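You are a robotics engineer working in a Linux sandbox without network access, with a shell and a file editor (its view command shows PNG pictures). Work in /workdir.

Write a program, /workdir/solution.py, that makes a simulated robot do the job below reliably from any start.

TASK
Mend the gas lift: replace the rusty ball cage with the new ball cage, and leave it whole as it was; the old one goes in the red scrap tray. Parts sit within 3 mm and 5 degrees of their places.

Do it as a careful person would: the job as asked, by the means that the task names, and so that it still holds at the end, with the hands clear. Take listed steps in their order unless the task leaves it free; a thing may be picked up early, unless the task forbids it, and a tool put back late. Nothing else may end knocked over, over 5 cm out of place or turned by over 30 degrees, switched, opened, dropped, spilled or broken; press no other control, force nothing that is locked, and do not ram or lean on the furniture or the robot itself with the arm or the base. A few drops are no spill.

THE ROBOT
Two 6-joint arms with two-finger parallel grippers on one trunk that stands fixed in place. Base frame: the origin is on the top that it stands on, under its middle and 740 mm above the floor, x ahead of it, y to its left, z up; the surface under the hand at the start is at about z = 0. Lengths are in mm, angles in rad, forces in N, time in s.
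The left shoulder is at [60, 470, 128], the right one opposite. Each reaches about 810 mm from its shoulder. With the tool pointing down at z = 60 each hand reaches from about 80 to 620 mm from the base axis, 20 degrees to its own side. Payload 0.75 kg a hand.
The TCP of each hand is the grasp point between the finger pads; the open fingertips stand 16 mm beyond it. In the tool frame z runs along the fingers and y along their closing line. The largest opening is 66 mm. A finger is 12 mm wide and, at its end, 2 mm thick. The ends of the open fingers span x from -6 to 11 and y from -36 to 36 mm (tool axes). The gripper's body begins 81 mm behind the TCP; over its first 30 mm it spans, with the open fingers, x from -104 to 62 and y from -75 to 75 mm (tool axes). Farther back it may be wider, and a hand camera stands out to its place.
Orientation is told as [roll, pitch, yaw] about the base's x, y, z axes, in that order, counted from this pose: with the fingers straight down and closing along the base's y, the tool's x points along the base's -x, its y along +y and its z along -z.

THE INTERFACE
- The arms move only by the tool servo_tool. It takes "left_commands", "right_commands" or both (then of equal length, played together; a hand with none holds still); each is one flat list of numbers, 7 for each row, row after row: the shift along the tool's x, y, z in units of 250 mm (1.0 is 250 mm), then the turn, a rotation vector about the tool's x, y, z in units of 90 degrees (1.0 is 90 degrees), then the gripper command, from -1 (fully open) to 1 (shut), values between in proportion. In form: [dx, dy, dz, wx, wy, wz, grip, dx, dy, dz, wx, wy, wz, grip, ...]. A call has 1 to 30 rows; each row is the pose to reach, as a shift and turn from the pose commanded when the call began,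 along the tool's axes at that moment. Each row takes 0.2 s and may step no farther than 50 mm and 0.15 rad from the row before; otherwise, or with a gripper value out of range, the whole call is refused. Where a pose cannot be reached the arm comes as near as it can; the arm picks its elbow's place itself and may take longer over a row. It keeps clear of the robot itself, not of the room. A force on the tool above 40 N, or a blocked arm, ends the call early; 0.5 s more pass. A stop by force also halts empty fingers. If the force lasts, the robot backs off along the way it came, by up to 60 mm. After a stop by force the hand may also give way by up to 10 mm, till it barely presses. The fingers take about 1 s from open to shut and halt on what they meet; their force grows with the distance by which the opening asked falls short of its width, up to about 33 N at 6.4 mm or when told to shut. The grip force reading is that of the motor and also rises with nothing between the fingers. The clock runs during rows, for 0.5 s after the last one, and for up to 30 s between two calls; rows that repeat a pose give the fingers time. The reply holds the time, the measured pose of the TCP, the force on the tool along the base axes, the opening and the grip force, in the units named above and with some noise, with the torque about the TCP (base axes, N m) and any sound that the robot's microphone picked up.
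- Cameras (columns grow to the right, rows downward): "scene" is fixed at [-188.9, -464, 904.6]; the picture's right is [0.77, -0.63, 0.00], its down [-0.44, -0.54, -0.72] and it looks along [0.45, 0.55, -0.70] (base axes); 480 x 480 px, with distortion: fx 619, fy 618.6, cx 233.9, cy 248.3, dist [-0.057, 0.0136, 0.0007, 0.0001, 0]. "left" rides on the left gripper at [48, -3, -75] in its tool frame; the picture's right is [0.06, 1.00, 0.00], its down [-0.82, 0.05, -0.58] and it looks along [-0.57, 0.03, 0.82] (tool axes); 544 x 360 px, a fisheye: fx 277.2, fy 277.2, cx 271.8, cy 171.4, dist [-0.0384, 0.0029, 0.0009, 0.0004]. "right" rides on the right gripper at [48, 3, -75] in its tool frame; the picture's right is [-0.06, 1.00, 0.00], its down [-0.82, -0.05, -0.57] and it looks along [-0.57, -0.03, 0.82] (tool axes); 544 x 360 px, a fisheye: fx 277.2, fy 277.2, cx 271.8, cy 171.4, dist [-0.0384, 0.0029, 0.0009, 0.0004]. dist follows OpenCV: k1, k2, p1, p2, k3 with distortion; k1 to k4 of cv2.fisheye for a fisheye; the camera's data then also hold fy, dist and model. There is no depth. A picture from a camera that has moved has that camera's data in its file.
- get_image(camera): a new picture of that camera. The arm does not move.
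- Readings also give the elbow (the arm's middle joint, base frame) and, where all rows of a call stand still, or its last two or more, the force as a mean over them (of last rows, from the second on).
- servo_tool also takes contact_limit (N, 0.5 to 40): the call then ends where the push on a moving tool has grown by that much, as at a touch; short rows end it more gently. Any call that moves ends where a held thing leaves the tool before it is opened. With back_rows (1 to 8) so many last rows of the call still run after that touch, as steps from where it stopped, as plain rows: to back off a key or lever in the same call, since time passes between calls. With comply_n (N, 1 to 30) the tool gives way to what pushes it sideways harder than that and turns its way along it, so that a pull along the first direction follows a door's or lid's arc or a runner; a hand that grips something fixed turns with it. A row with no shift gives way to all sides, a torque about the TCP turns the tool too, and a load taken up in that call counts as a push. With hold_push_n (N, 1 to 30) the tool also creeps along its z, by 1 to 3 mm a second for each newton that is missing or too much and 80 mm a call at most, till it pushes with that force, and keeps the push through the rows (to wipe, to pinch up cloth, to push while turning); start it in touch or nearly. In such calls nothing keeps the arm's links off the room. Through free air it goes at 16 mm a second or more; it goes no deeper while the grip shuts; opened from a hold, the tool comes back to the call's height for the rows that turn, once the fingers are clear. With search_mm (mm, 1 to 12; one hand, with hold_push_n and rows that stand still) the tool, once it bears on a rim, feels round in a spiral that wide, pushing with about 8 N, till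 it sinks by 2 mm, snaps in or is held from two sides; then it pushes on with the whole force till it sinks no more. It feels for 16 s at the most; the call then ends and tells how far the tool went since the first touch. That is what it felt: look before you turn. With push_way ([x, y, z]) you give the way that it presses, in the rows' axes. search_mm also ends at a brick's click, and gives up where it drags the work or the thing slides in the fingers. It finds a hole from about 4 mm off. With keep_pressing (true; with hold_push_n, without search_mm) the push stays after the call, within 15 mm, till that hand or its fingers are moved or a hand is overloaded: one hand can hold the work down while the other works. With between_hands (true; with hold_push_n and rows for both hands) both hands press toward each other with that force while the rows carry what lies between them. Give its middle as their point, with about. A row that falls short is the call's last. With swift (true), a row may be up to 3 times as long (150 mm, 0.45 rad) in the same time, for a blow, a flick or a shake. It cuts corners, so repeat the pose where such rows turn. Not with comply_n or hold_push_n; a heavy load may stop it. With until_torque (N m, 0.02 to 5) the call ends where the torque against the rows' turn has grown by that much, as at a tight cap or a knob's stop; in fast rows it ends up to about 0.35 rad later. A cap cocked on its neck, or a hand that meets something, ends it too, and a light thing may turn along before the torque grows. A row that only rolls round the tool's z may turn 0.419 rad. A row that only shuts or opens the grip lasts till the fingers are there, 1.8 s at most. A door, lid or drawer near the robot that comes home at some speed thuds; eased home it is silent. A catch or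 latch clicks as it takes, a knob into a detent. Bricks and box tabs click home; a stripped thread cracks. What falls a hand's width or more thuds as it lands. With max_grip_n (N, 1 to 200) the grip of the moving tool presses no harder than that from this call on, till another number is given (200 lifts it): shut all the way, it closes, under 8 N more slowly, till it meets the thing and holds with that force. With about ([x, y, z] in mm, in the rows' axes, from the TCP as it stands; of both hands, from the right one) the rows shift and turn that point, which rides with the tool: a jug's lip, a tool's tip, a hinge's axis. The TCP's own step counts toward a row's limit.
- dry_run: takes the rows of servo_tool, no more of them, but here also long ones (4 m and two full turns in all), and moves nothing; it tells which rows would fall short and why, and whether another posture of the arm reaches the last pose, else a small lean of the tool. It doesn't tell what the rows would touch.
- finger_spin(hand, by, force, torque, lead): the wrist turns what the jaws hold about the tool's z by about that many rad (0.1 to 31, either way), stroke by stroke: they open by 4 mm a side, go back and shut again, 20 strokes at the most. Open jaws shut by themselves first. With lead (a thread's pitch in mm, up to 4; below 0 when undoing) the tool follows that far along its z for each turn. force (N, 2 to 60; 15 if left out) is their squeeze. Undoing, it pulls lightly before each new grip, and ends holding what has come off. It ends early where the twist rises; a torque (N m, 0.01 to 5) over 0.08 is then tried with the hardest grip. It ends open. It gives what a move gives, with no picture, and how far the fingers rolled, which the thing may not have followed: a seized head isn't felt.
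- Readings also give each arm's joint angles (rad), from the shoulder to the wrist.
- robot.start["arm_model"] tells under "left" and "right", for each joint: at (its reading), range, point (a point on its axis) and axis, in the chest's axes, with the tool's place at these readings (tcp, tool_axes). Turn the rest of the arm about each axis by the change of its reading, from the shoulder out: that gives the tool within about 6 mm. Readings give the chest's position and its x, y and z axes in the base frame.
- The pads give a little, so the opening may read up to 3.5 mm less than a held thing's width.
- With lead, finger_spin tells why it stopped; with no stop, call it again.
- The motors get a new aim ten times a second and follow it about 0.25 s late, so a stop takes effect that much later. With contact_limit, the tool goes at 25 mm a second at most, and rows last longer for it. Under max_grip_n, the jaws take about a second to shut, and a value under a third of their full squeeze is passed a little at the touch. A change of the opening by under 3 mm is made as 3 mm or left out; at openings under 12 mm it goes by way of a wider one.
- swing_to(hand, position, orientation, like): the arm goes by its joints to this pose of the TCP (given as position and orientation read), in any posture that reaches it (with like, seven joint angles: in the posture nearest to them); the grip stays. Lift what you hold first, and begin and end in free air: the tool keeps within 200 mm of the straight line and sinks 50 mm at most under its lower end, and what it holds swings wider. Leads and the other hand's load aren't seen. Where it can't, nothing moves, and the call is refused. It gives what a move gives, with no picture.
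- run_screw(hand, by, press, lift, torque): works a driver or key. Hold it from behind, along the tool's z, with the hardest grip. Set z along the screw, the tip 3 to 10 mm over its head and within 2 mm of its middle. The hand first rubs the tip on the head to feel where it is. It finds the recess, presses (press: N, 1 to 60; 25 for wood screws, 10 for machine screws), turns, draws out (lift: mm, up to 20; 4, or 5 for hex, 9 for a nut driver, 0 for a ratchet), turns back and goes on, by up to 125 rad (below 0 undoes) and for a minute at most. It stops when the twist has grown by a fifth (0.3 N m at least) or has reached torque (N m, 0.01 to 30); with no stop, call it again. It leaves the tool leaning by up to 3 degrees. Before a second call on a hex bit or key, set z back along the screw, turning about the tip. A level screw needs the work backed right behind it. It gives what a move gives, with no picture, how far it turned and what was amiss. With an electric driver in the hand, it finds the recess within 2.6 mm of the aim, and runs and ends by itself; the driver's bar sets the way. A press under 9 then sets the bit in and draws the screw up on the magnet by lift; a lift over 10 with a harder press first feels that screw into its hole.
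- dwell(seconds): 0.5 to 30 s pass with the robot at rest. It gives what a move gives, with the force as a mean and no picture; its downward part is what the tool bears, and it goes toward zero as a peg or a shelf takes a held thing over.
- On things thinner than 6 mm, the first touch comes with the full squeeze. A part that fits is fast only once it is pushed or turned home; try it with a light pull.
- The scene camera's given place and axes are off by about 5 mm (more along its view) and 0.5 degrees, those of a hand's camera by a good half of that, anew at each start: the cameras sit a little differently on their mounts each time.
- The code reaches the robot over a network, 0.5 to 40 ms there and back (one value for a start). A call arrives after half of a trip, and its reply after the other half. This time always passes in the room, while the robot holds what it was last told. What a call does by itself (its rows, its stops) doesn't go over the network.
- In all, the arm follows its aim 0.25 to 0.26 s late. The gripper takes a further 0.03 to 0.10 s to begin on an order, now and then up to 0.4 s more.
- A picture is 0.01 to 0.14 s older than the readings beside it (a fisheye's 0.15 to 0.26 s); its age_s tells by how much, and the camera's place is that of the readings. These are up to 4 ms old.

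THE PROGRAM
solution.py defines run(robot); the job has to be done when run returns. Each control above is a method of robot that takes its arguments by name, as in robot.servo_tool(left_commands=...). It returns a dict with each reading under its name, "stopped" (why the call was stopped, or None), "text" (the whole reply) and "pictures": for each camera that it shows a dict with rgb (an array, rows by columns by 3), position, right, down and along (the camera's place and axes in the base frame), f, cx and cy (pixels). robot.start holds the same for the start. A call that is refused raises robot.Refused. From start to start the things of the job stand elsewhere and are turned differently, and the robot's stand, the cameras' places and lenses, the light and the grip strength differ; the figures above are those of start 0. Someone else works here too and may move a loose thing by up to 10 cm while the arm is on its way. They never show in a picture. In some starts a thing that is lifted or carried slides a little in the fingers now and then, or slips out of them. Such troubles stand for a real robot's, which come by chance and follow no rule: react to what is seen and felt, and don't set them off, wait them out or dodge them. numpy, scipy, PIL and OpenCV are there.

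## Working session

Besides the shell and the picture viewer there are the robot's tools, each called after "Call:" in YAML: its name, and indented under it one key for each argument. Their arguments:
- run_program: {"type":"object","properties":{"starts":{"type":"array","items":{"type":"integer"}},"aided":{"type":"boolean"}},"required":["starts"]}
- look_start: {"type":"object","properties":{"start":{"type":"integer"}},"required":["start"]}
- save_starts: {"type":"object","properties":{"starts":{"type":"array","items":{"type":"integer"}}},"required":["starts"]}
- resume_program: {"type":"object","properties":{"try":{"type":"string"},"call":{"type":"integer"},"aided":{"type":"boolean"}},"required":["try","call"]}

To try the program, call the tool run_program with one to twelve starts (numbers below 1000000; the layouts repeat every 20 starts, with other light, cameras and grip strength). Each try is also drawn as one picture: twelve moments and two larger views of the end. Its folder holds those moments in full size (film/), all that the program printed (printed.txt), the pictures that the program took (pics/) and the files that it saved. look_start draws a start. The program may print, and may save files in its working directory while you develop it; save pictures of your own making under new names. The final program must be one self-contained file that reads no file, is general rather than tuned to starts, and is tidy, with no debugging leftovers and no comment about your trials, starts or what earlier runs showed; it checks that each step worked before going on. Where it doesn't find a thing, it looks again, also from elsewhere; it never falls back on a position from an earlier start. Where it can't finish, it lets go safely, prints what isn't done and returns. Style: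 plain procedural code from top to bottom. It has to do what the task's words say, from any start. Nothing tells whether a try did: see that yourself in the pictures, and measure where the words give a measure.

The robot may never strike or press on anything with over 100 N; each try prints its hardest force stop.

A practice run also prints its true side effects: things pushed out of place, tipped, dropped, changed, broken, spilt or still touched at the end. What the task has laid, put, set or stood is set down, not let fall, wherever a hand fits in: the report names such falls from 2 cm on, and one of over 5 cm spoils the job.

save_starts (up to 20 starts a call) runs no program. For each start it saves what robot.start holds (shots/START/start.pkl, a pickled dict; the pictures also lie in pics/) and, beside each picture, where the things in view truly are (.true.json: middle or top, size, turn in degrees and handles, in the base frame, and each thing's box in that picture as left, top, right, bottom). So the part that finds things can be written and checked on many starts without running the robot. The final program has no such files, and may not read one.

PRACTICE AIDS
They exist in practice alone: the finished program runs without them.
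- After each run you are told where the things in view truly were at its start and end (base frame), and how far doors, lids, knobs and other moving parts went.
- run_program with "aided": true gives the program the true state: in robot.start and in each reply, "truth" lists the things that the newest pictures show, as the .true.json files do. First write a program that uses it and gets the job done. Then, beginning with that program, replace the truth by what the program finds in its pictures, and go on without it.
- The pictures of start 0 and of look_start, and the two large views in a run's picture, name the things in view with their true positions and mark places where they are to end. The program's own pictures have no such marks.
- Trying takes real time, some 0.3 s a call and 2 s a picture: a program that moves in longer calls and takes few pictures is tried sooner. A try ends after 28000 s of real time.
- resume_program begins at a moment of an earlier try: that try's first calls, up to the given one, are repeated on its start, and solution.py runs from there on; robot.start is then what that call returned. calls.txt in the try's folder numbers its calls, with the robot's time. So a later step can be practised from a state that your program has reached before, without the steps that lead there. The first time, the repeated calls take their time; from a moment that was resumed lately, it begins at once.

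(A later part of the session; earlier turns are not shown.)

```bash
cd /workdir && cat mk.sh && wc -l src/*.py && cat src/a_base.py src/b_vision.py
```

```text
#!/bin/bash
# mk.sh [resume tuple] [experiment.py] -> dev build ; mk.sh final -> clean build
cd /workdir
cat src/a_base.py src/b_vision.py src/c_find.py src/d_move.py src/e_job.py > solution.py
if [ "$1" != final ]; then cat src/dev.py >> solution.py; echo "RESUME = ${1:-None}" >> solution.py; [ -n "$2" ] && cat $2 >> solution.py; fi
python3 -c "import ast;ast.parse(open('solution.py').read())"; wc -l solution.py
  245 src/a_base.py
  171 src/b_vision.py
  135 src/c_find.py
  177 src/d_move.py
   86 src/dev.py
  464 src/e_job.py
 1278 total
"""Replaces the rusty ball cage of the gas lift with the new one, using the right arm and its camera.

Lengths are in mm, in the base frame. A part's foot is the middle of its underside."""
from itertools import islice
from types import SimpleNamespace

import cv2
import numpy as np
from scipy.spatial.transform import Rotation

UP = np.array([0., 0., 1.])

# The arm: its girth, its six moving joints, how far friction lets each trail its aim, how far each gives to the arm's
# weight per mm of lever, and how far each may be misread.
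ELBOW_RADIUS, LINK_RADIUS = 58., 35.
JOINTS = [0, 1, 3, 4, 5, 6]
FINE_JOINTS = [0, 2, 4]
PLAY = np.array([3., 17.5, 7., 5., 4.5, 4.]) / 1000
GIVE, BALANCED_LEVER = np.array([0, 7.5e-5, 1.7e-5, 0, 0, 0]), 220
FRICTION = 6.
MISREADING = np.radians([1.5, .5, .8, 3.5, 1.3, 3.])
DRIFT = np.radians([.25, .25, .3, .4, .4, .4])

# The hand, in tool axes: the middle of the fingertips, a finger's outline and edges, and balls that cover the hand.
HOME_AXES = np.diag([-1., 1., -1.])
FULL_OPENING = 66.
TIP = np.array([2.5, 0., 16.])
FINGER_OUTLINE = np.array([[8.5, -.8, 16], [8.5, 3, 16], [17, 24, -28], [26, 8, -34], [26, 40, -40], [0, 90, -70],
                           [-30, 60, -70], [-33, 6, -65], [-3, -.8, 16]])
FINGER_EDGES = np.array([[[6.7, 0, 16], [-1.7, 0, 16]], [[-2.4, 0, 15], [-19.4, 4.75, -30]],
                         [[7.4, 1.85, 16], [13.4, 16.7, -16]]])
BODY_BALLS = np.array([[x, y, -101, 20] for x in np.linspace(-88, 46, 5) for y in np.linspace(-59, 59, 5)])
FINGER_BALLS = np.array([[0, y * side, z, r] for side in (-1, 1)
                         for y, z, r in ((0, 6, 12), (22, 6, 14), (40, -25, 22), (45, -60, 25))] + [[48, 0, -75, 25]])

# The bench: the robot's trunk (x, y, radius, top), the TCP's height for crossing, and poses to look from (distance and
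# azimuth from the shoulder, dip). Counted from the lift: the walls behind it and to its right, and the leaflet's corner.
TRUNK = [[0, 0, 55, 45], [0, 0, 30, 2000]]
CRUISE = 292.
LOOKOUTS = [(435, 58, 90), (430, 38, 90), (340, 70, 60), (400, 78, 90), (330, 58, 90), (330, 30, 90), (270, 80, 90),
            (220, 10, 90), (400, 8, 90), (220, 45, 90), (300, 40, 60), (300, 8, 60)]
BACK_WALL, SIDE_WALL = 363, -490
LEAFLET, LEAFLET_FACING = np.array([171, 7, 0]), np.array([-.89, 0, .46])
TRAY_FLOOR, PEG_SEAT = 4, 19
TRAY_RED = np.array([.61, .205, .185]), .125

# The lift: its plate, and the profiles (radius, height) of its clamp and of what stays on it.
PLATE = np.array([[56, 60.6, 8], [-56, 60.6, 8], [-56, -60.6, 8], [56, -60.6, 8]])
CLAMP = [(36, 9), (36, 60)]
ROD_TOP = 249.5
ROD = [(4, 216), (4, ROD_TOP - 1), (3, ROD_TOP)]
CORE = [[(14, 60), (14, 148)], [(5, 150), (5, 196)], [(11, 200), (11, 212)], [(13, 212), (13, 216)], ROD]

# The loose parts: heights of foot and top on the lift, diameter, profile inside the bevels, radius of the hole, height
# of the fingertips' hold, and tint.
GREY = (.32, .33, .35)
PARTS = {
    'cap': (225, 260, 54, [(27, 0), (27, 27.7), (23.1, 35)], 0, 12, GREY),
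    'clip': (238, 248, 22, [(10.4, .4), (10.4, 9.6)], 4.3, 2, (.505, .39, .105)),
    'brass washer': (233, 237, 28, [(13.8, .2), (13.8, 3.8)], 4.6, .3, (.445, .38, .175)),
    'column': (73, 233, 50, [(25, 0), (25, 115), (23.1, 159.5)], 4.6, 105, GREY),
    'fibre washer': (226, 229.5, 24, [(11.9, .1), (11.9, 3.4)], 4.6, 1.6, (.565, .23, .205)),
    'race': (222, 226, 26, [(12.8, .2), (12.8, 3.8)], 4.6, .4, GREY),
    'rusty cage': (216, 222, 24, [(11.6, .7), (11.6, 5.3)], 4.6, 2, (.47, .305, .225)),
    'new cage': (216, 222, 24, [(11.6, .7), (11.6, 5.3)], 4.6, 2, GREY),
}
COVERING = ['cap', 'clip', 'brass washer', 'column', 'fibre washer', 'race']
PUSH_FITS = ('clip', 'cap')

# Where the column has little room: its foot's height before and after, and the height of the point to keep on the axis.
COLUMN_NARROWS = [(241, 220, 0), (161, 143, 0), (102, 66, 105)]


class Trouble(Exception):
    """The job cannot go on."""


class Missed(Exception):
    """A part is not where, or not held as, it should be; the step is worth another try."""


class Slipped(Missed):
    """The held part has left the fingers."""


# ---------------------------------------------------------------- geometry

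def unit(v):
    return np.asarray(v, float) / np.linalg.norm(v)


def turn(vector):
    return cv2.Rodrigues(np.asarray(vector, float))[0]


def turn_of(R):
    return Rotation.from_matrix(R).as_rotvec()


def at_height(p, z):
    return np.array([p[0], p[1], z], float)


def level(azimuth):
    return np.array([np.cos(np.radians(azimuth)), np.sin(np.radians(azimuth)), 0.])


def azimuth_of(v):
    return np.degrees(np.arctan2(v[1], v[0]))


def tool_axes(azimuth, dip=90.):
    """The fingers point toward the azimuth and dip below level (degrees); they close on a level line."""
    z = level(azimuth) * np.cos(np.radians(dip)) - UP * np.sin(np.radians(dip))
    y = level(azimuth + 90)
    return np.column_stack([np.cross(y, z), y, z])


# ---------------------------------------------------------------- the arm

def make_arm(robot, hand):
    model, chest = robot.start['arm_model'][hand], np.array(robot.start['chest position'], float)
    arm = SimpleNamespace(
        robot=robot, hand=hand, zero=np.array(model['at'])[JOINTS], limits=np.array(model['range'])[JOINTS],
        points=np.array(model['point'])[JOINTS] + chest, axes=[unit(model['axis'][j]) for j in JOINTS],
        tcp=np.array(model['tcp']) + chest, tool=Rotation.from_matrix(np.array(model['tool_axes']).T).as_matrix(),
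        offset=np.zeros(6), sag=np.zeros(6), way=np.zeros(6), grip=-1., held=None, snapped=False)
    take_reading(arm, robot.start)
    arm.motor, arm.home = arm.q, (arm.p, arm.R)
    camera = robot.start['pictures'][hand]
    arm.eye = arm.R.T @ (camera['position'] - arm.p)
    arm.lens = turn(turn_of(arm.R.T @ np.column_stack([camera['right'], camera['down'], camera['along']])))
    return arm


def forward(arm, q):
    """Place and axes of the TCP, the Jacobian, and the joints' places."""
    R, shift, points, axes = np.eye(3), np.zeros(3), [], []
    for point, axis, angle in zip(arm.points, arm.axes, q - arm.zero):
        points.append(R @ point + shift)
        axes.append(R @ axis)
        Q = turn(axis * angle)
        shift, R = shift + R @ (point - Q @ point), R @ Q
    p, points, axes = R @ arm.tcp + shift, np.array(points), np.array(axes)
    return p, R @ arm.tool, np.vstack([np.cross(axes, p - points).T, axes.T]), points


def inverse(arm, p, R, q):
    """Motor angles that truly put the TCP there, or None."""
    weight = np.array([1, 1, 1, 200, 200, 200.])
    for _ in range(40):
        p1, R1, J, _ = forward(arm, q + arm.offset)
        miss, J = np.r_[p - p1, turn_of(R @ R1.T)] * weight, J * weight[:, None]
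        if np.abs(miss).max() < .02:
            return q
        change = np.linalg.solve(J.T @ J + 25 * np.eye(6), J.T @ miss)
        q = np.clip(q + change * min(1, .3 / np.abs(change).max()), arm.limits[:, 0] + .05, arm.limits[:, 1] - .05)
    return None


def take_reading(arm, reply):
    """Fuses the read pose and joint angles into one set of motor angles."""
    def read(name):
        return np.array(reply[f'{arm.hand}_{name}'], float)
    q = read('joint angles')[JOINTS]
    p, R, J, _ = forward(arm, q)
    read_axes = Rotation.from_euler('xyz', read('orientation')).as_matrix() @ HOME_AXES
    weight = 1 / np.array([.08, .08, .08, .002, .002, .002])
    miss, J = np.r_[read('position') - p, turn_of(read_axes @ R.T)] * weight, J * weight[:, None]
    arm.q = q + np.linalg.solve(J.T @ J + np.eye(6) / .0012 ** 2, J.T @ miss)
    arm.reply, arm.force, arm.width = reply, read('ft_force'), float(read('gripper_width'))
    arm.snapped |= 'snap' in reply['text']
    set_offset(arm, arm.offset)


def set_offset(arm, offset):
    """The offset is what the true joint angles have beyond the read ones."""
    arm.offset = offset
    arm.p, arm.R, arm.J, _ = forward(arm, arm.q + offset)


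def drive(arm, aims):
    """Plays motor aims as rows, with rows put in between long steps. Tells whether they all ran."""
    rows = []
    for start, end in zip([arm.motor] + aims, aims):
        (p0, R0), (p1, R1) = forward(arm, start)[:2], forward(arm, end)[:2]
        count = 1 + int(max(np.linalg.norm(p1 - p0) / 45, np.linalg.norm(turn_of(R0.T @ R1)) / .135))
        rows += [start + (end - start) * k / count for k in range(1, count + 1)]
    for first in range(0, len(rows), 30):
        (p0, R0), numbers = forward(arm, arm.motor)[:2], []
        for arm.motor in rows[first:first + 30]:
            p, R = forward(arm, arm.motor)[:2]
            numbers += [*(R0.T @ (p - p0) / 250), *(turn_of(R0.T @ R) / (np.pi / 2)), arm.grip]
        take_reading(arm, arm.robot.servo_tool(**{f'{arm.hand}_commands': [float(x) for x in numbers]}))
        if arm.reply['stopped'] or 'approached as far' in arm.reply['text']:
            arm.motor, arm.way = arm.q, np.zeros(6)
            return False
    return True


def centred(arm, q):
    """The motor aims that leave each joint at these angles in the middle of its play."""
    return q + arm.sag + GIVE * (forward(arm, q)[2][2] + BALANCED_LEVER)


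def follow(arm, path):
    """Moves along motor angles, leading each joint by its play, and learns how the joints sag."""
    start = arm.q
    ways = np.clip(np.diff([start] + path, axis=0) / .0005, -1, 1)
    aims = [centred(arm, q) + PLAY * way for q, way in zip(path, ways)]
    taut = ways[-1] * np.isin(range(6), FINE_JOINTS)
    if not drive(arm, [centred(arm, start) + .8 * PLAY * ways[0], *aims, aims[-1], centred(arm, path[-1]) + PLAY * taut]):
        return False
    arm.way = taut
    arm.sag = np.clip(arm.sag + np.where((arm.q - start) * ways[-1] > .01, .4, .15) * (path[-1] - arm.q), -.04, .04)
    return True


def nudge(arm, point, shift):
    """Shifts a point of the tool a little, by the three joints with the least play."""
    J = (arm.J[:3] + np.cross(arm.J[3:].T, arm.R @ point).T)[:, FINE_JOINTS]
    angles = np.zeros(6)
    angles[FINE_JOINTS] = np.linalg.solve(J, shift)
    angles[FINE_JOINTS] *= np.abs(angles[FINE_JOINTS]) * np.linalg.norm(J, axis=0) > .1
    way = np.where(angles == 0, arm.way, np.sign(angles))
    aim, arm.way = arm.motor + angles + .8 * PLAY * (way - arm.way), way
    return drive(arm, [aim])


def set_grip(arm, opening):
    arm.grip = 1 - 2 * min(opening, FULL_OPENING) / FULL_OPENING
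    drive(arm, [arm.motor] * 2)


def place_of(arm, point):
    return arm.p + arm.R @ point


def bearing(arm, p):
    """The azimuth of a place as seen from the shoulder."""
    return azimuth_of(p - arm.points[0])


def around_shoulder(arm, distance, azimuth, z):
    return at_height(arm.points[0] + distance * level(azimuth), z)


# ---------------------------------------------------------------- shapes

def circle(centre, axis, radius, count=48):
    u = unit(np.cross(axis, [.3, 1., .1]))
    v, angle = np.cross(axis, u), np.arange(count)[:, None] * 2 * np.pi / count
    return centre + radius * (np.cos(angle) * u + np.sin(angle) * v), np.cos(angle) * v - np.sin(angle) * u


def segment(p, q, count=12):
    return p + (q - p) * ((np.arange(count) + .5) / count)[:, None], np.tile(unit(q - p), (count, 1))


def join(lines):
    return tuple(np.concatenate(x) for x in zip(*lines))


def outline(eye, solids):
    """Points and tangents on the rims and flanks of round solids, each given by its foot, axis and profile."""
    lines = []
    for foot, axis, profile in solids:
        out = eye - foot - axis * ((eye - foot) @ axis)
        near = min(profile[0][0] / np.linalg.norm(out), .999)
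        long = np.r_[False, np.diff(profile, axis=0)[:, 1] > 15, False]
        for k, (radius, z) in enumerate(profile):
            if not (long[k] and long[k + 1]):
                lines.append(circle(foot + z * axis, axis, radius))
            for side in (1, -1) * int(long[k]):
                way = near * unit(out) + side * np.sqrt(1 - near ** 2) * np.cross(axis, unit(out))
                lower_radius, lower = profile[k - 1]
                lines.append(segment(foot + (lower + 2) * axis + lower_radius * way, foot + (z - 2) * axis + radius * way,
                                     int(8 + (z - lower) / 6)))
    return join(lines)


def hidden(X, eye, solids):
    """Which points lie behind one of the solids."""
    behind = np.zeros(len(X), bool)
    for foot, axis, profile in solids:
        start_z, ray_z = (eye - foot) @ axis, (X - eye) @ axis + 1e-9
        start, ray = eye - foot - start_z * axis, X - eye - ray_z[:, None] * axis
        a, b = (ray * ray).sum(1) + 1e-9, ray @ start
        for (lower_radius, lower), (radius, z) in zip(profile, profile[1:]):
            root = np.sqrt(np.maximum(b * b - a * (start @ start - (min(lower_radius, radius) - .15) ** 2), 0))
            ends = np.sort([(lower + .1 - start_z) / ray_z, (z - .1 - start_z) / ray_z], axis=0)
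            behind |= np.maximum((-b - root) / a, ends[0]).clip(0) < np.minimum((root - b) / a, ends[1]).clip(None, 1)
    return behind


# ---------------------------------------------------------------- pictures

def make_picture(data):
    rgb = cv2.GaussianBlur(data['rgb'].astype(np.float32), (0, 0), .6)
    return SimpleNamespace(rgb=rgb, data=data, mask=np.zeros(rgb.shape[:2], np.uint8), eye=np.array(data['position']),
                           axes=np.column_stack([data['right'], data['down'], data['along']]))


def project(pic, X):
    """Pixels of points given in the camera's axes."""
    c, k, off_axis = pic.data, pic.data['dist'], np.hypot(X[..., 0], X[..., 1]) + 1e-9
    angle = np.arctan2(off_axis, X[..., 2])
    if c['model'] == 'fisheye':
        size = angle * np.polyval([k[3], k[2], k[1], k[0], 1], angle ** 2)
    else:
        slope = np.tan(np.minimum(angle, 1.))
        size = slope * np.polyval([k[4], k[1], k[0], 1], slope ** 2)
    return X[..., :2] * (size / off_axis)[..., None] * [c['f'], c['fy']] + [c['cx'], c['cy']]


def pixels(pic, X):
    return project(pic, (X - pic.eye) @ pic.axes)


def sample(image, px):
    return cv2.remap(image, px.astype(np.float32), None, cv2.INTER_LINEAR, borderMode=cv2.BORDER_REPLICATE)


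def in_view(pic, px):
    size = np.array(pic.mask.shape[::-1])
    cell = np.clip(px, 0, size - 1).astype(int)
    return ((px > 2) & (px < size - 3)).all(-1) & (pic.mask[cell[..., 1], cell[..., 0]] == 0)


def look(arm):
    """A picture of the hand's camera, with the fingers masked."""
    pic = make_picture(arm.robot.get_image(camera=arm.hand)['pictures'][arm.hand])
    for side in (-1, 1):
        corners = (FINGER_OUTLINE + [0, arm.width / 2, 0]) * [1, side, 1]
        rim = join([segment(p, q) for p, q in zip(corners, np.roll(corners, -1, 0))])[0]
        cv2.fillPoly(pic.mask, [np.round(project(pic, (rim - arm.eye) @ arm.lens)).astype(np.int32)], 1)
    pic.eye, pic.axes = arm.p + arm.R @ arm.eye, arm.R @ arm.lens
    return pic


def image_lines(pic, X, T):
    """Pixels and normals of edge points given in the camera's axes."""
    px = project(pic, X)
    along = project(pic, X + .05 * T) - px
    return px, along[:, ::-1] * [1, -1] / (np.linalg.norm(along, axis=1)[:, None] + 1e-12)


def nearest_edges(pic, px, normal, reach):
    """Distance along each normal to the likeliest edge, and that edge's contrast."""
    steps = np.arange(-reach - .5, reach + .6, .5)
    at, along = px[:, None] + normal[:, None] * steps[:, None], (normal[:, ::-1] * [1, -1])[:, None]
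    profile = sum(sample(pic.rgb, at + k * along) for k in (-1, 0, 1)) / 3
    slope = np.linalg.norm(profile[:, 2:] - profile[:, :-2], axis=2)
    peak = (slope[:, 1:-1] >= slope[:, :-2]) & (slope[:, 1:-1] > slope[:, 2:])
    best = (peak * np.sqrt(slope[:, 1:-1]) * np.exp(-(steps[2:-2] / reach) ** 2)).argmax(1)
    before, top, after = (slope[np.arange(len(px)), best + k] for k in range(3))
    shift = .25 * np.clip((before - after) / (before - 2 * top + after - 1e-6), -1, 1)
    return steps[best + 2] + shift, top * peak.any(1)


def fit_edges(pic, model, mean, spread, start=None, reaches=(6, 4, 3, 2, 2)):
    """Fits a model, which gives points, tangents and which of them show, to the picture's edges.

    The prior is mean + spread @ unit noise. Gives the values, the share of points on an edge, and the new spread."""
    u = np.zeros(len(mean)) if start is None else np.linalg.solve(spread, start - mean)
    for reach in reaches:
        x = mean + spread @ u
        X, T, shown = model(x, True)
        px, normal = image_lines(pic, X, T)
        shown = shown & in_view(pic, px)
        if shown.sum() < 12:
            return mean, 0., spread
        px, normal = px[shown], normal[shown]
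        distance, contrast = nearest_edges(pic, px, normal, reach)
        J = np.column_stack([((project(pic, model(x + e, False)[0][shown]) - px) * normal).sum(1) * 100
                             for e in spread.T / 100])
        miss = distance
        for width in (1, .6, .35, .25):
            weight = np.clip((contrast - 2) / 8, 0, 1) / (1 + (miss / (width * reach)) ** 2) ** 2
            information = J.T @ (J * weight[:, None]) + np.eye(len(u))
            change = np.linalg.solve(information, J.T @ (weight * distance) - u)
            miss = distance - J @ change
        u = u + change
    share = np.mean((np.abs(miss) < .8) & (contrast > 4))
    return mean + spread @ u, share, spread @ np.linalg.cholesky(np.linalg.inv(information))


def edge_field(rgb, valid):
    """Each pixel's edge direction as a doubled angle, about 1 long on clear edges."""
    rgb = cv2.GaussianBlur(rgb, (0, 0), .8)
    gx, gy = cv2.Sobel(rgb, -1, 1, 0) / 8, cv2.Sobel(rgb, -1, 0, 1) / 8
    field = np.dstack([(gx * gx - gy * gy).sum(2), 2 * (gx * gy).sum(2)])
    return field * (valid / (np.linalg.norm(field, axis=2) + 12))[..., None].astype(np.float32)


def best_shift(field, px, normal, reach):
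    """The shift in the picture that lays these points best on its edges, and how well."""
    steps = np.arange(-reach, reach + 1, 1.5)
    shifts = np.stack(np.meshgrid(steps, steps), -1).reshape(-1, 2)
    found = cv2.remap(field, (px + shifts[:, None]).astype(np.float32), None, cv2.INTER_LINEAR)
    match = found[..., 0] * (normal[:, 0] ** 2 - normal[:, 1] ** 2) + found[..., 1] * 2 * normal[:, 0] * normal[:, 1]
    score = (match * np.abs(match)).mean(1)
    return shifts[score.argmax()], score.max()


def top_view(pic, centre, reach, cell):
    """The level plane through the centre as seen from above: colours, what shows, and each cell's place."""
    steps = np.arange(-reach, reach + cell / 2, cell)
    X = centre + np.stack(np.broadcast_arrays(steps, steps[:, None], 0), -1)
    px = pixels(pic, X)
    return sample(pic.rgb, px), in_view(pic, px), X


def tint(rgb):
    """Colour without brightness."""
    return (rgb + 3.) / (np.sum(rgb + 3., axis=-1, keepdims=True))
```

```bash
cd /workdir && cat src/c_find.py src/d_move.py
```

```text
# ---------------------------------------------------------------- finding things

def calibrate_camera(arm, pic):
    """Finds the camera's true mount from the edges of the open fingers."""
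    pic.mask[:] = 0
    X, T = join([segment(*(edge + [0, arm.width / 2, 0]) * [1, side, 1], 20) for edge in FINGER_EDGES for side in (-1, 1)])

    def model(x, _):
        axes = turn(x[3:]) @ arm.lens
        return (X - x[:3]) @ axes, T @ axes, np.ones(len(X), bool)
    x, share, _ = fit_edges(pic, model, np.r_[arm.eye, 0, 0, 0], np.diag([3, 3, 3, .005, .005, .005]),
                            reaches=(16, 12, 8, 4, 2, 2))
    if share > .7:
        arm.eye, arm.lens = x[:3], turn(x[3:]) @ arm.lens
    return share > .7


def search(pic, part, around, reach):
    """The likeliest places of a part's foot on the level of a given place, best first."""
    cell, score = max(part.radius / 14, np.linalg.norm(around + part.height * UP - pic.eye) / 330), 0.
    for radius, height in part.profile[-2 if part.hole == 0 else -1:] + [(part.hole, part.height)] * (part.hole > 0):
        rgb, valid, X = top_view(pic, around + height * UP, reach + 2 * part.radius, cell)
        steps = np.arange(-int(radius / cell) - 3, int(radius / cell) + 4)
        distance, angle = np.hypot(steps, steps[:, None]) * cell, 2 * np.arctan2(steps[:, None], steps)
        ring = np.exp(-((distance - radius) / cell) ** 2)
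        field = edge_field(rgb, valid)
        score = score + sum(cv2.filter2D(field[..., k], -1, ring * wave(angle) / ring.sum())
                            for k, wave in enumerate((np.cos, np.sin))) * (1 if radius > part.hole else .4)
    steps = np.arange(-int(part.radius / cell), int(part.radius / cell) + 1) * cell
    face = np.abs(np.hypot(steps, steps[:, None]) - .68 * part.radius) < .15 * part.radius
    colour = tint(cv2.filter2D(rgb, -1, face / face.sum()))
    score = score * np.exp(-(np.linalg.norm(colour - part.tint, axis=2) / .16) ** 2)
    peaks = np.argwhere((score == cv2.dilate(score, np.ones((15, 15)))) & (score > .12))
    return [at_height(X[i, j], around[2]) for i, j in sorted(peaks, key=lambda ij: -score[ij[0], ij[1]])[:4]]


def fit_part(pic, part, foot, axis, spread, blockers=(), reach=0):
    """A part's foot and axis from its edges, and the share of them that fit. The spread is (mm, mm high, rad)."""
    across = circle(np.zeros(3), axis, 1, 4)[0][:2]

    def pose(x):
        tilted = unit(axis + x[3:] @ across)
        return x[:3] - part.hold * tilted, tilted

    def model(x, check):
        foot, axis = pose(x)
        solid, top = [(foot, axis, part.profile)], foot + part.height * axis
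        lines = [outline(pic.eye, solid)] + [circle(end, axis, part.hole, 24) for end in (top, foot + part.profile[0][1] * axis) if part.hole]
        X, T = join(lines)
        shown = check and ~hidden(X, pic.eye, solid)
        if check and part.hole:
            ray = pic.eye - X[-24:]
            shown[-24:] = np.linalg.norm(X[-24:] + ray * ((top - X[-24:]) @ axis / (ray @ axis))[:, None] - top, axis=1) < part.hole
        return (X - pic.eye) @ pic.axes, T @ pic.axes, check and shown & ~hidden(X, pic.eye, blockers)
    mean, spread = np.r_[foot + part.hold * axis, 0, 0], np.diag(np.array(spread)[[0, 0, 1, 2, 2]])
    start = align(pic, model, mean, spread, mean, reach) if reach else mean
    x, share, _ = fit_edges(pic, model, mean, spread, start, (4, 3, 2, 2))
    return *pose(x), share


def align(pic, model, mean, spread, x, reach, groups=(slice(None),)):
    """A rough fit: each group of a model's points is shifted as a whole to where it matches best."""
    field = edge_field(pic.rgb, pic.mask == 0)
    X, T, shown = model(x, True)
    px, normal = image_lines(pic, X, T)
    shown, shift, used = shown & in_view(pic, px), np.zeros_like(px), np.zeros(len(px), bool)
    for group in groups:
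        points = np.arange(len(px))[group][shown[group]]
        if len(points) > 15:
            shift[points], used[points] = best_shift(field, px[points], normal[points], reach)[0], True
    J = np.column_stack([(project(pic, model(x + e, False)[0][used]) - px[used]).ravel() * 100 for e in spread.T / 100])
    pull = J.T @ shift[used].ravel() / 50 - np.linalg.solve(spread, x - mean)
    return x + spread @ np.linalg.solve(J.T @ J / 50 + np.eye(len(x)), pull)


def plate_edges(centre, yaw):
    corners = centre + PLATE @ turn(yaw * UP).T
    return join([segment(.92 * p + .08 * q, .08 * p + .92 * q, 20) for p, q in zip(corners, np.roll(corners, -1, 0))])


def lift_solids(site, centre):
    """The solids of the lift as it stands now, leaving out those that the column covers."""
    covered = site.parts['column'] in site.stack
    return [(centre, UP, profile) for profile in ([ROD] if covered else CORE)] + [
        (centre + part.seat * UP, UP, part.profile) for part in site.stack if not covered or part.top > 230]


def is_upright(arm):
    return arm.R[2, 2] < -.97


def pin_height(arm, site, mean, variance):
    """Narrows the joints' offsets to those with which the fingertips were at the cap's top when they touched it."""
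    p, R, J, _ = forward(arm, site.touch + mean[:6])
    slope = np.r_[J[2] + np.cross(J[3:].T, R @ TIP)[:, 2], 0, 0, 0]
    gain = variance @ slope / (slope @ variance @ slope + .1 ** 2)
    return mean + gain * (site.parts['cap'].top - (p + R @ TIP)[2]), variance - np.outer(gain, slope @ variance)


def fit_lift(arm, pic, site, reaches):
    """Fits the joints' offsets and the lift's place and yaw to the lift's edges."""
    def model(x, check):
        p, R = forward(arm, arm.q + x[:6])[:2]
        eye, axes, centre = p + R @ arm.eye, R @ arm.lens, np.r_[x[6:8], 0]
        solids = lift_solids(site, centre)
        X, T = join([plate_edges(centre, x[8]), outline(eye, solids)])
        load = [(p + R @ arm.held.foot, R @ arm.held.axis, arm.held.profile)] if arm.held else []
        return (X - eye) @ axes, T @ axes, check and ~hidden(X, eye, solids + [(centre, UP, CLAMP)] + load)
    mean = np.r_[site.offset, site.centre[:2], site.yaw]
    variance = site.spread @ site.spread.T + np.diag(np.r_[DRIFT, 0, 0, 0] ** 2)
    if site.touch is not None and is_upright(arm):
        mean, variance = pin_height(arm, site, mean, variance)
    x, spread = mean, np.linalg.cholesky(variance)
    for reach in reaches:
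        x = align(pic, model, mean, spread, x, reach, (slice(80), slice(80, None)))
    return fit_edges(pic, model, mean, spread, x)


def adopt(arm, pic, site, x, spread):
    """Takes over a fit of the lift. The offsets change with the posture, so only those of the upright hand are kept."""
    set_offset(arm, x[:6])
    site.centre = np.r_[x[6:8], 0]
    if is_upright(arm):
        site.offset, site.yaw, site.spread = x[:6], x[8], spread
    pic.eye, pic.axes = arm.p + arm.R @ arm.eye, arm.R @ arm.lens


def plate_yaw(pic, centre):
    field, scores = edge_field(pic.rgb, pic.mask == 0), {}
    for yaw in np.radians(np.arange(0, 180, 6)):
        X, T = plate_edges(centre, yaw)
        scores[yaw] = best_shift(field, *image_lines(pic, (X - pic.eye) @ pic.axes, T @ pic.axes), 30)[1]
    return max(scores, key=scores.get)


# ---------------------------------------------------------------- moving about

def obstacles(site):
    """Rows of x, y, radius and top for the upright things that the arm must keep clear of."""
    rows = list(TRUNK)
    if site.centre is not None:
        rows += [[*site.centre[:2], 48, 62], [*site.centre[:2], 14, ROD_TOP]]
        rows += [[*site.centre[:2], part.radius, part.top] for part in site.stack]
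    rows += [[*part.place[:2], part.radius, part.place[2] + part.height]
             for part in site.parts.values() if part.place is not None]
    return np.array(rows, float)


def wall_gap(site, X):
    """How far points are in front of the walls and the leaflet."""
    X = X - site.centre
    leaflet = np.hypot(((X - LEAFLET) @ LEAFLET_FACING).clip(0), (LEAFLET[1] - X[..., 1]).clip(0))
    return np.min([BACK_WALL - X[..., 0], X[..., 1] - SIDE_WALL, leaflet], axis=0)


def hold_height(part):
    """How far above its foot the held part is gripped."""
    return (part.point - part.foot) @ part.axis


def clearance(arm, site, q, with_fingers):
    """The least gap between the room and the forearm and hand, with or without the fingers and their load."""
    p, R, _, joints = forward(arm, q + arm.offset)
    hand = [BODY_BALLS, FINGER_BALLS] if with_fingers else [BODY_BALLS]
    if with_fingers and arm.held:
        part = arm.held
        hand.append([[*(part.foot + part.axis * z), part.radius] for z in np.arange(.8 * part.radius, part.height + 15, 20)])
    hand = np.concatenate(hand)
    links = np.r_[np.linspace(joints[2], joints[4], 12), np.linspace(joints[4], p - 110 * R[:, 2], 3)]
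    X = np.r_[p + hand[:, :3] @ R.T, links]
    radii = np.r_[hand[:, 3], ELBOW_RADIUS, np.full(len(links) - 1, LINK_RADIUS)]
    things = obstacles(site)
    beside = np.linalg.norm(X[:, None, :2] - things[:, :2], axis=2) - things[:, 2]
    gaps = np.hypot(beside.clip(0), (X[:, 2:] - things[:, 3]).clip(0)).min(1)
    if site.centre is not None:
        gaps = np.minimum(gaps, wall_gap(site, X))
    return (gaps - radii).min()


def straight(arm, q, p, R, stride=30.):
    """Motor angles along the straight line from q to a pose, or None. Poses with the wrist stretched out are skipped."""
    p0, R0 = forward(arm, q + arm.offset)[:2]
    swing = turn_of(R0.T @ R)
    count, path = 1 + int(max(np.linalg.norm(p - p0) / stride, np.linalg.norm(swing) / .09)), []
    for k in range(1, count + 1):
        step = inverse(arm, p0 + (p - p0) * k / count, R0 @ turn(swing * k / count), path[-1] if path else q)
        if step is None or abs(step[3]) > 2.3:
            return None
        if abs(step[4]) > .15 or k == count:
            path.append(step)
    return path


def reaching(arm, p, R):
    """Motor angles for a pose in the arm's usual posture, or None."""
    return inverse(arm, p, R, np.r_[np.radians(bearing(arm, p)), .3, 1.2, 0, 1.5, 0])


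def ladder(arm, p, R, skew, outward):
    """Corners that lead from a pose to the height for crossing: straight up, and on inward where that is out of reach.

    Close to the shoulder they lead outward, or the elbow would swing back too far."""
    cruise, inward = CRUISE + (hold_height(arm.held) if arm.held else 0), -level(bearing(arm, p) + skew)
    if np.linalg.norm((p - arm.points[0])[:2]) < outward - 20 and p[2] < cruise - 60:
        return [(around_shoulder(arm, outward, bearing(arm, p) + skew, cruise), R)]
    upward = [at_height(p, z) for z in np.arange(cruise, p[2], -30.)]
    slanted = [at_height(p + inward * distance, cruise) for distance in range(20, 300, 20)]
    corners = []
    for choices in (upward, slanted):
        if p[2] < cruise and not any(corner[2] == cruise for corner in corners):
            corners += islice((c for c in choices if reaching(arm, c + 8 * UP, R) is not None), 1)
    return [(corner, R) for corner in corners]


def route(arm, site, p, R):
    """Motor angles along a clear way to a pose, or None: direct if it is short, else up, across and down."""
    best = min(5, clearance(arm, site, arm.q, False) - 1), None
    ways = [None] * int(np.linalg.norm((p - arm.p)[:2]) < 160)
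    for way in ways + [(skew, outward) for outward in (260, 330, 400) for skew in (0, 20, -20, 40, -40)]:
        corners = ladder(arm, arm.p, arm.R, *way) + ladder(arm, p, R, *way)[::-1] if way else []
        path, gap = [arm.q], np.inf
        for corner in corners + [(p, R)]:
            sideways = np.linalg.norm((corner[0] - forward(arm, path[-1] + arm.offset)[0])[:2]) > 6
            leg = straight(arm, path[-1], *corner)
            if leg is None:
                break
            path, gap = path + leg, min(gap, *(clearance(arm, site, q, sideways) for q in leg))
        else:
            if gap > 15:
                return path[1:]
            if gap > best[0]:
                best = gap, path[1:]
    return best[1]


def check_moved(arm, done):
    part = arm.held
    if part and arm.width < part.width - 6:
        arm.held, part.place = None, at_height(place_of(arm, part.foot), 0)
        raise Slipped('it slipped out of the fingers')
    if not done:
        raise Missed('the arm was stopped on its way')


def travel(arm, site, point, target, R):
    """Brings a point of the tool to the target, clear of everything. Tells whether there was a way."""
    path = route(arm, site, target - R @ point, R)
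    if path:
        check_moved(arm, follow(arm, path))
    return bool(path)


def must_travel(arm, site, point, target, R):
    if not travel(arm, site, point, target, R):
        raise Trouble(f'there is no clear way to {np.round(target)}')


def slide(arm, point, target, R=None, stride=12.):
    """Brings a point of the tool straight to the target, where the way is known to be clear."""
    R = arm.R if R is None else R
    path = straight(arm, arm.q, target - R @ point, R, stride)
    if path is None:
        raise Trouble(f'{np.round(target)} is out of reach')
    check_moved(arm, follow(arm, path))


def rise(arm, height):
    slide(arm, TIP, place_of(arm, TIP) + height * UP)


def descend(arm, point, target, press=6., step=2.2):
    """Lowers a point of the tool to the target in short steps, steering it sideways on the way.

    Tells whether it came to bear on something, or snapped in, first. Friction shows in the force, so what counts is
    the force's rise together with the way that the tool owes its commands."""
    free, owed, arm.snapped = [max(arm.force[2], FRICTION)], 0., False
    while True:
        miss, before = target - place_of(arm, point), arm.p[2]
        if miss[2] > -.5:
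            return False
        left = max(-miss[2] - min(owed, 1.5), .6)
        down = left / max(round(left / step), 1)
        check_moved(arm, nudge(arm, point, at_height(.7 * miss, -down)))
        sunk = before - arm.p[2]
        owed, push = max(owed + down - sunk, 0), arm.force[2] - max(free[-5:])
        if arm.snapped or sunk < .6 * down and push + owed / 2 > press:
            return True
        if sunk > .6 * down and push < 2:
            free, owed = free + [arm.force[2]], min(owed, 1)


def ease(arm):
    """Takes the push off the tool without lifting it."""
    arm.way = np.zeros(6)
    drive(arm, [np.where(np.isin(range(6), FINE_JOINTS), centred(arm, arm.q), arm.motor)])


def choose_axes(arm, site, target, dips, headroom=120, swivels=range(-100, 101, 20)):
    """The plainest orientation in which the fingertips reach a place with room to spare, or None."""
    best = -np.inf, None
    for dip in dips:
        for swivel in swivels:
            R = tool_axes(bearing(arm, target) + swivel, dip)
            postures = [reaching(arm, target + z * UP - R @ TIP, R) for z in (-12, headroom / 2, headroom)]
            if all(q is not None for q in postures):
                gap = min(clearance(arm, site, q, False) for q in postures)
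                merit = min(gap, 30) - abs(swivel) / 8 - 2 * abs(dip - dips[0])
                if gap > 8 and merit > best[0]:
                    best = merit, R
    return best[1]
```

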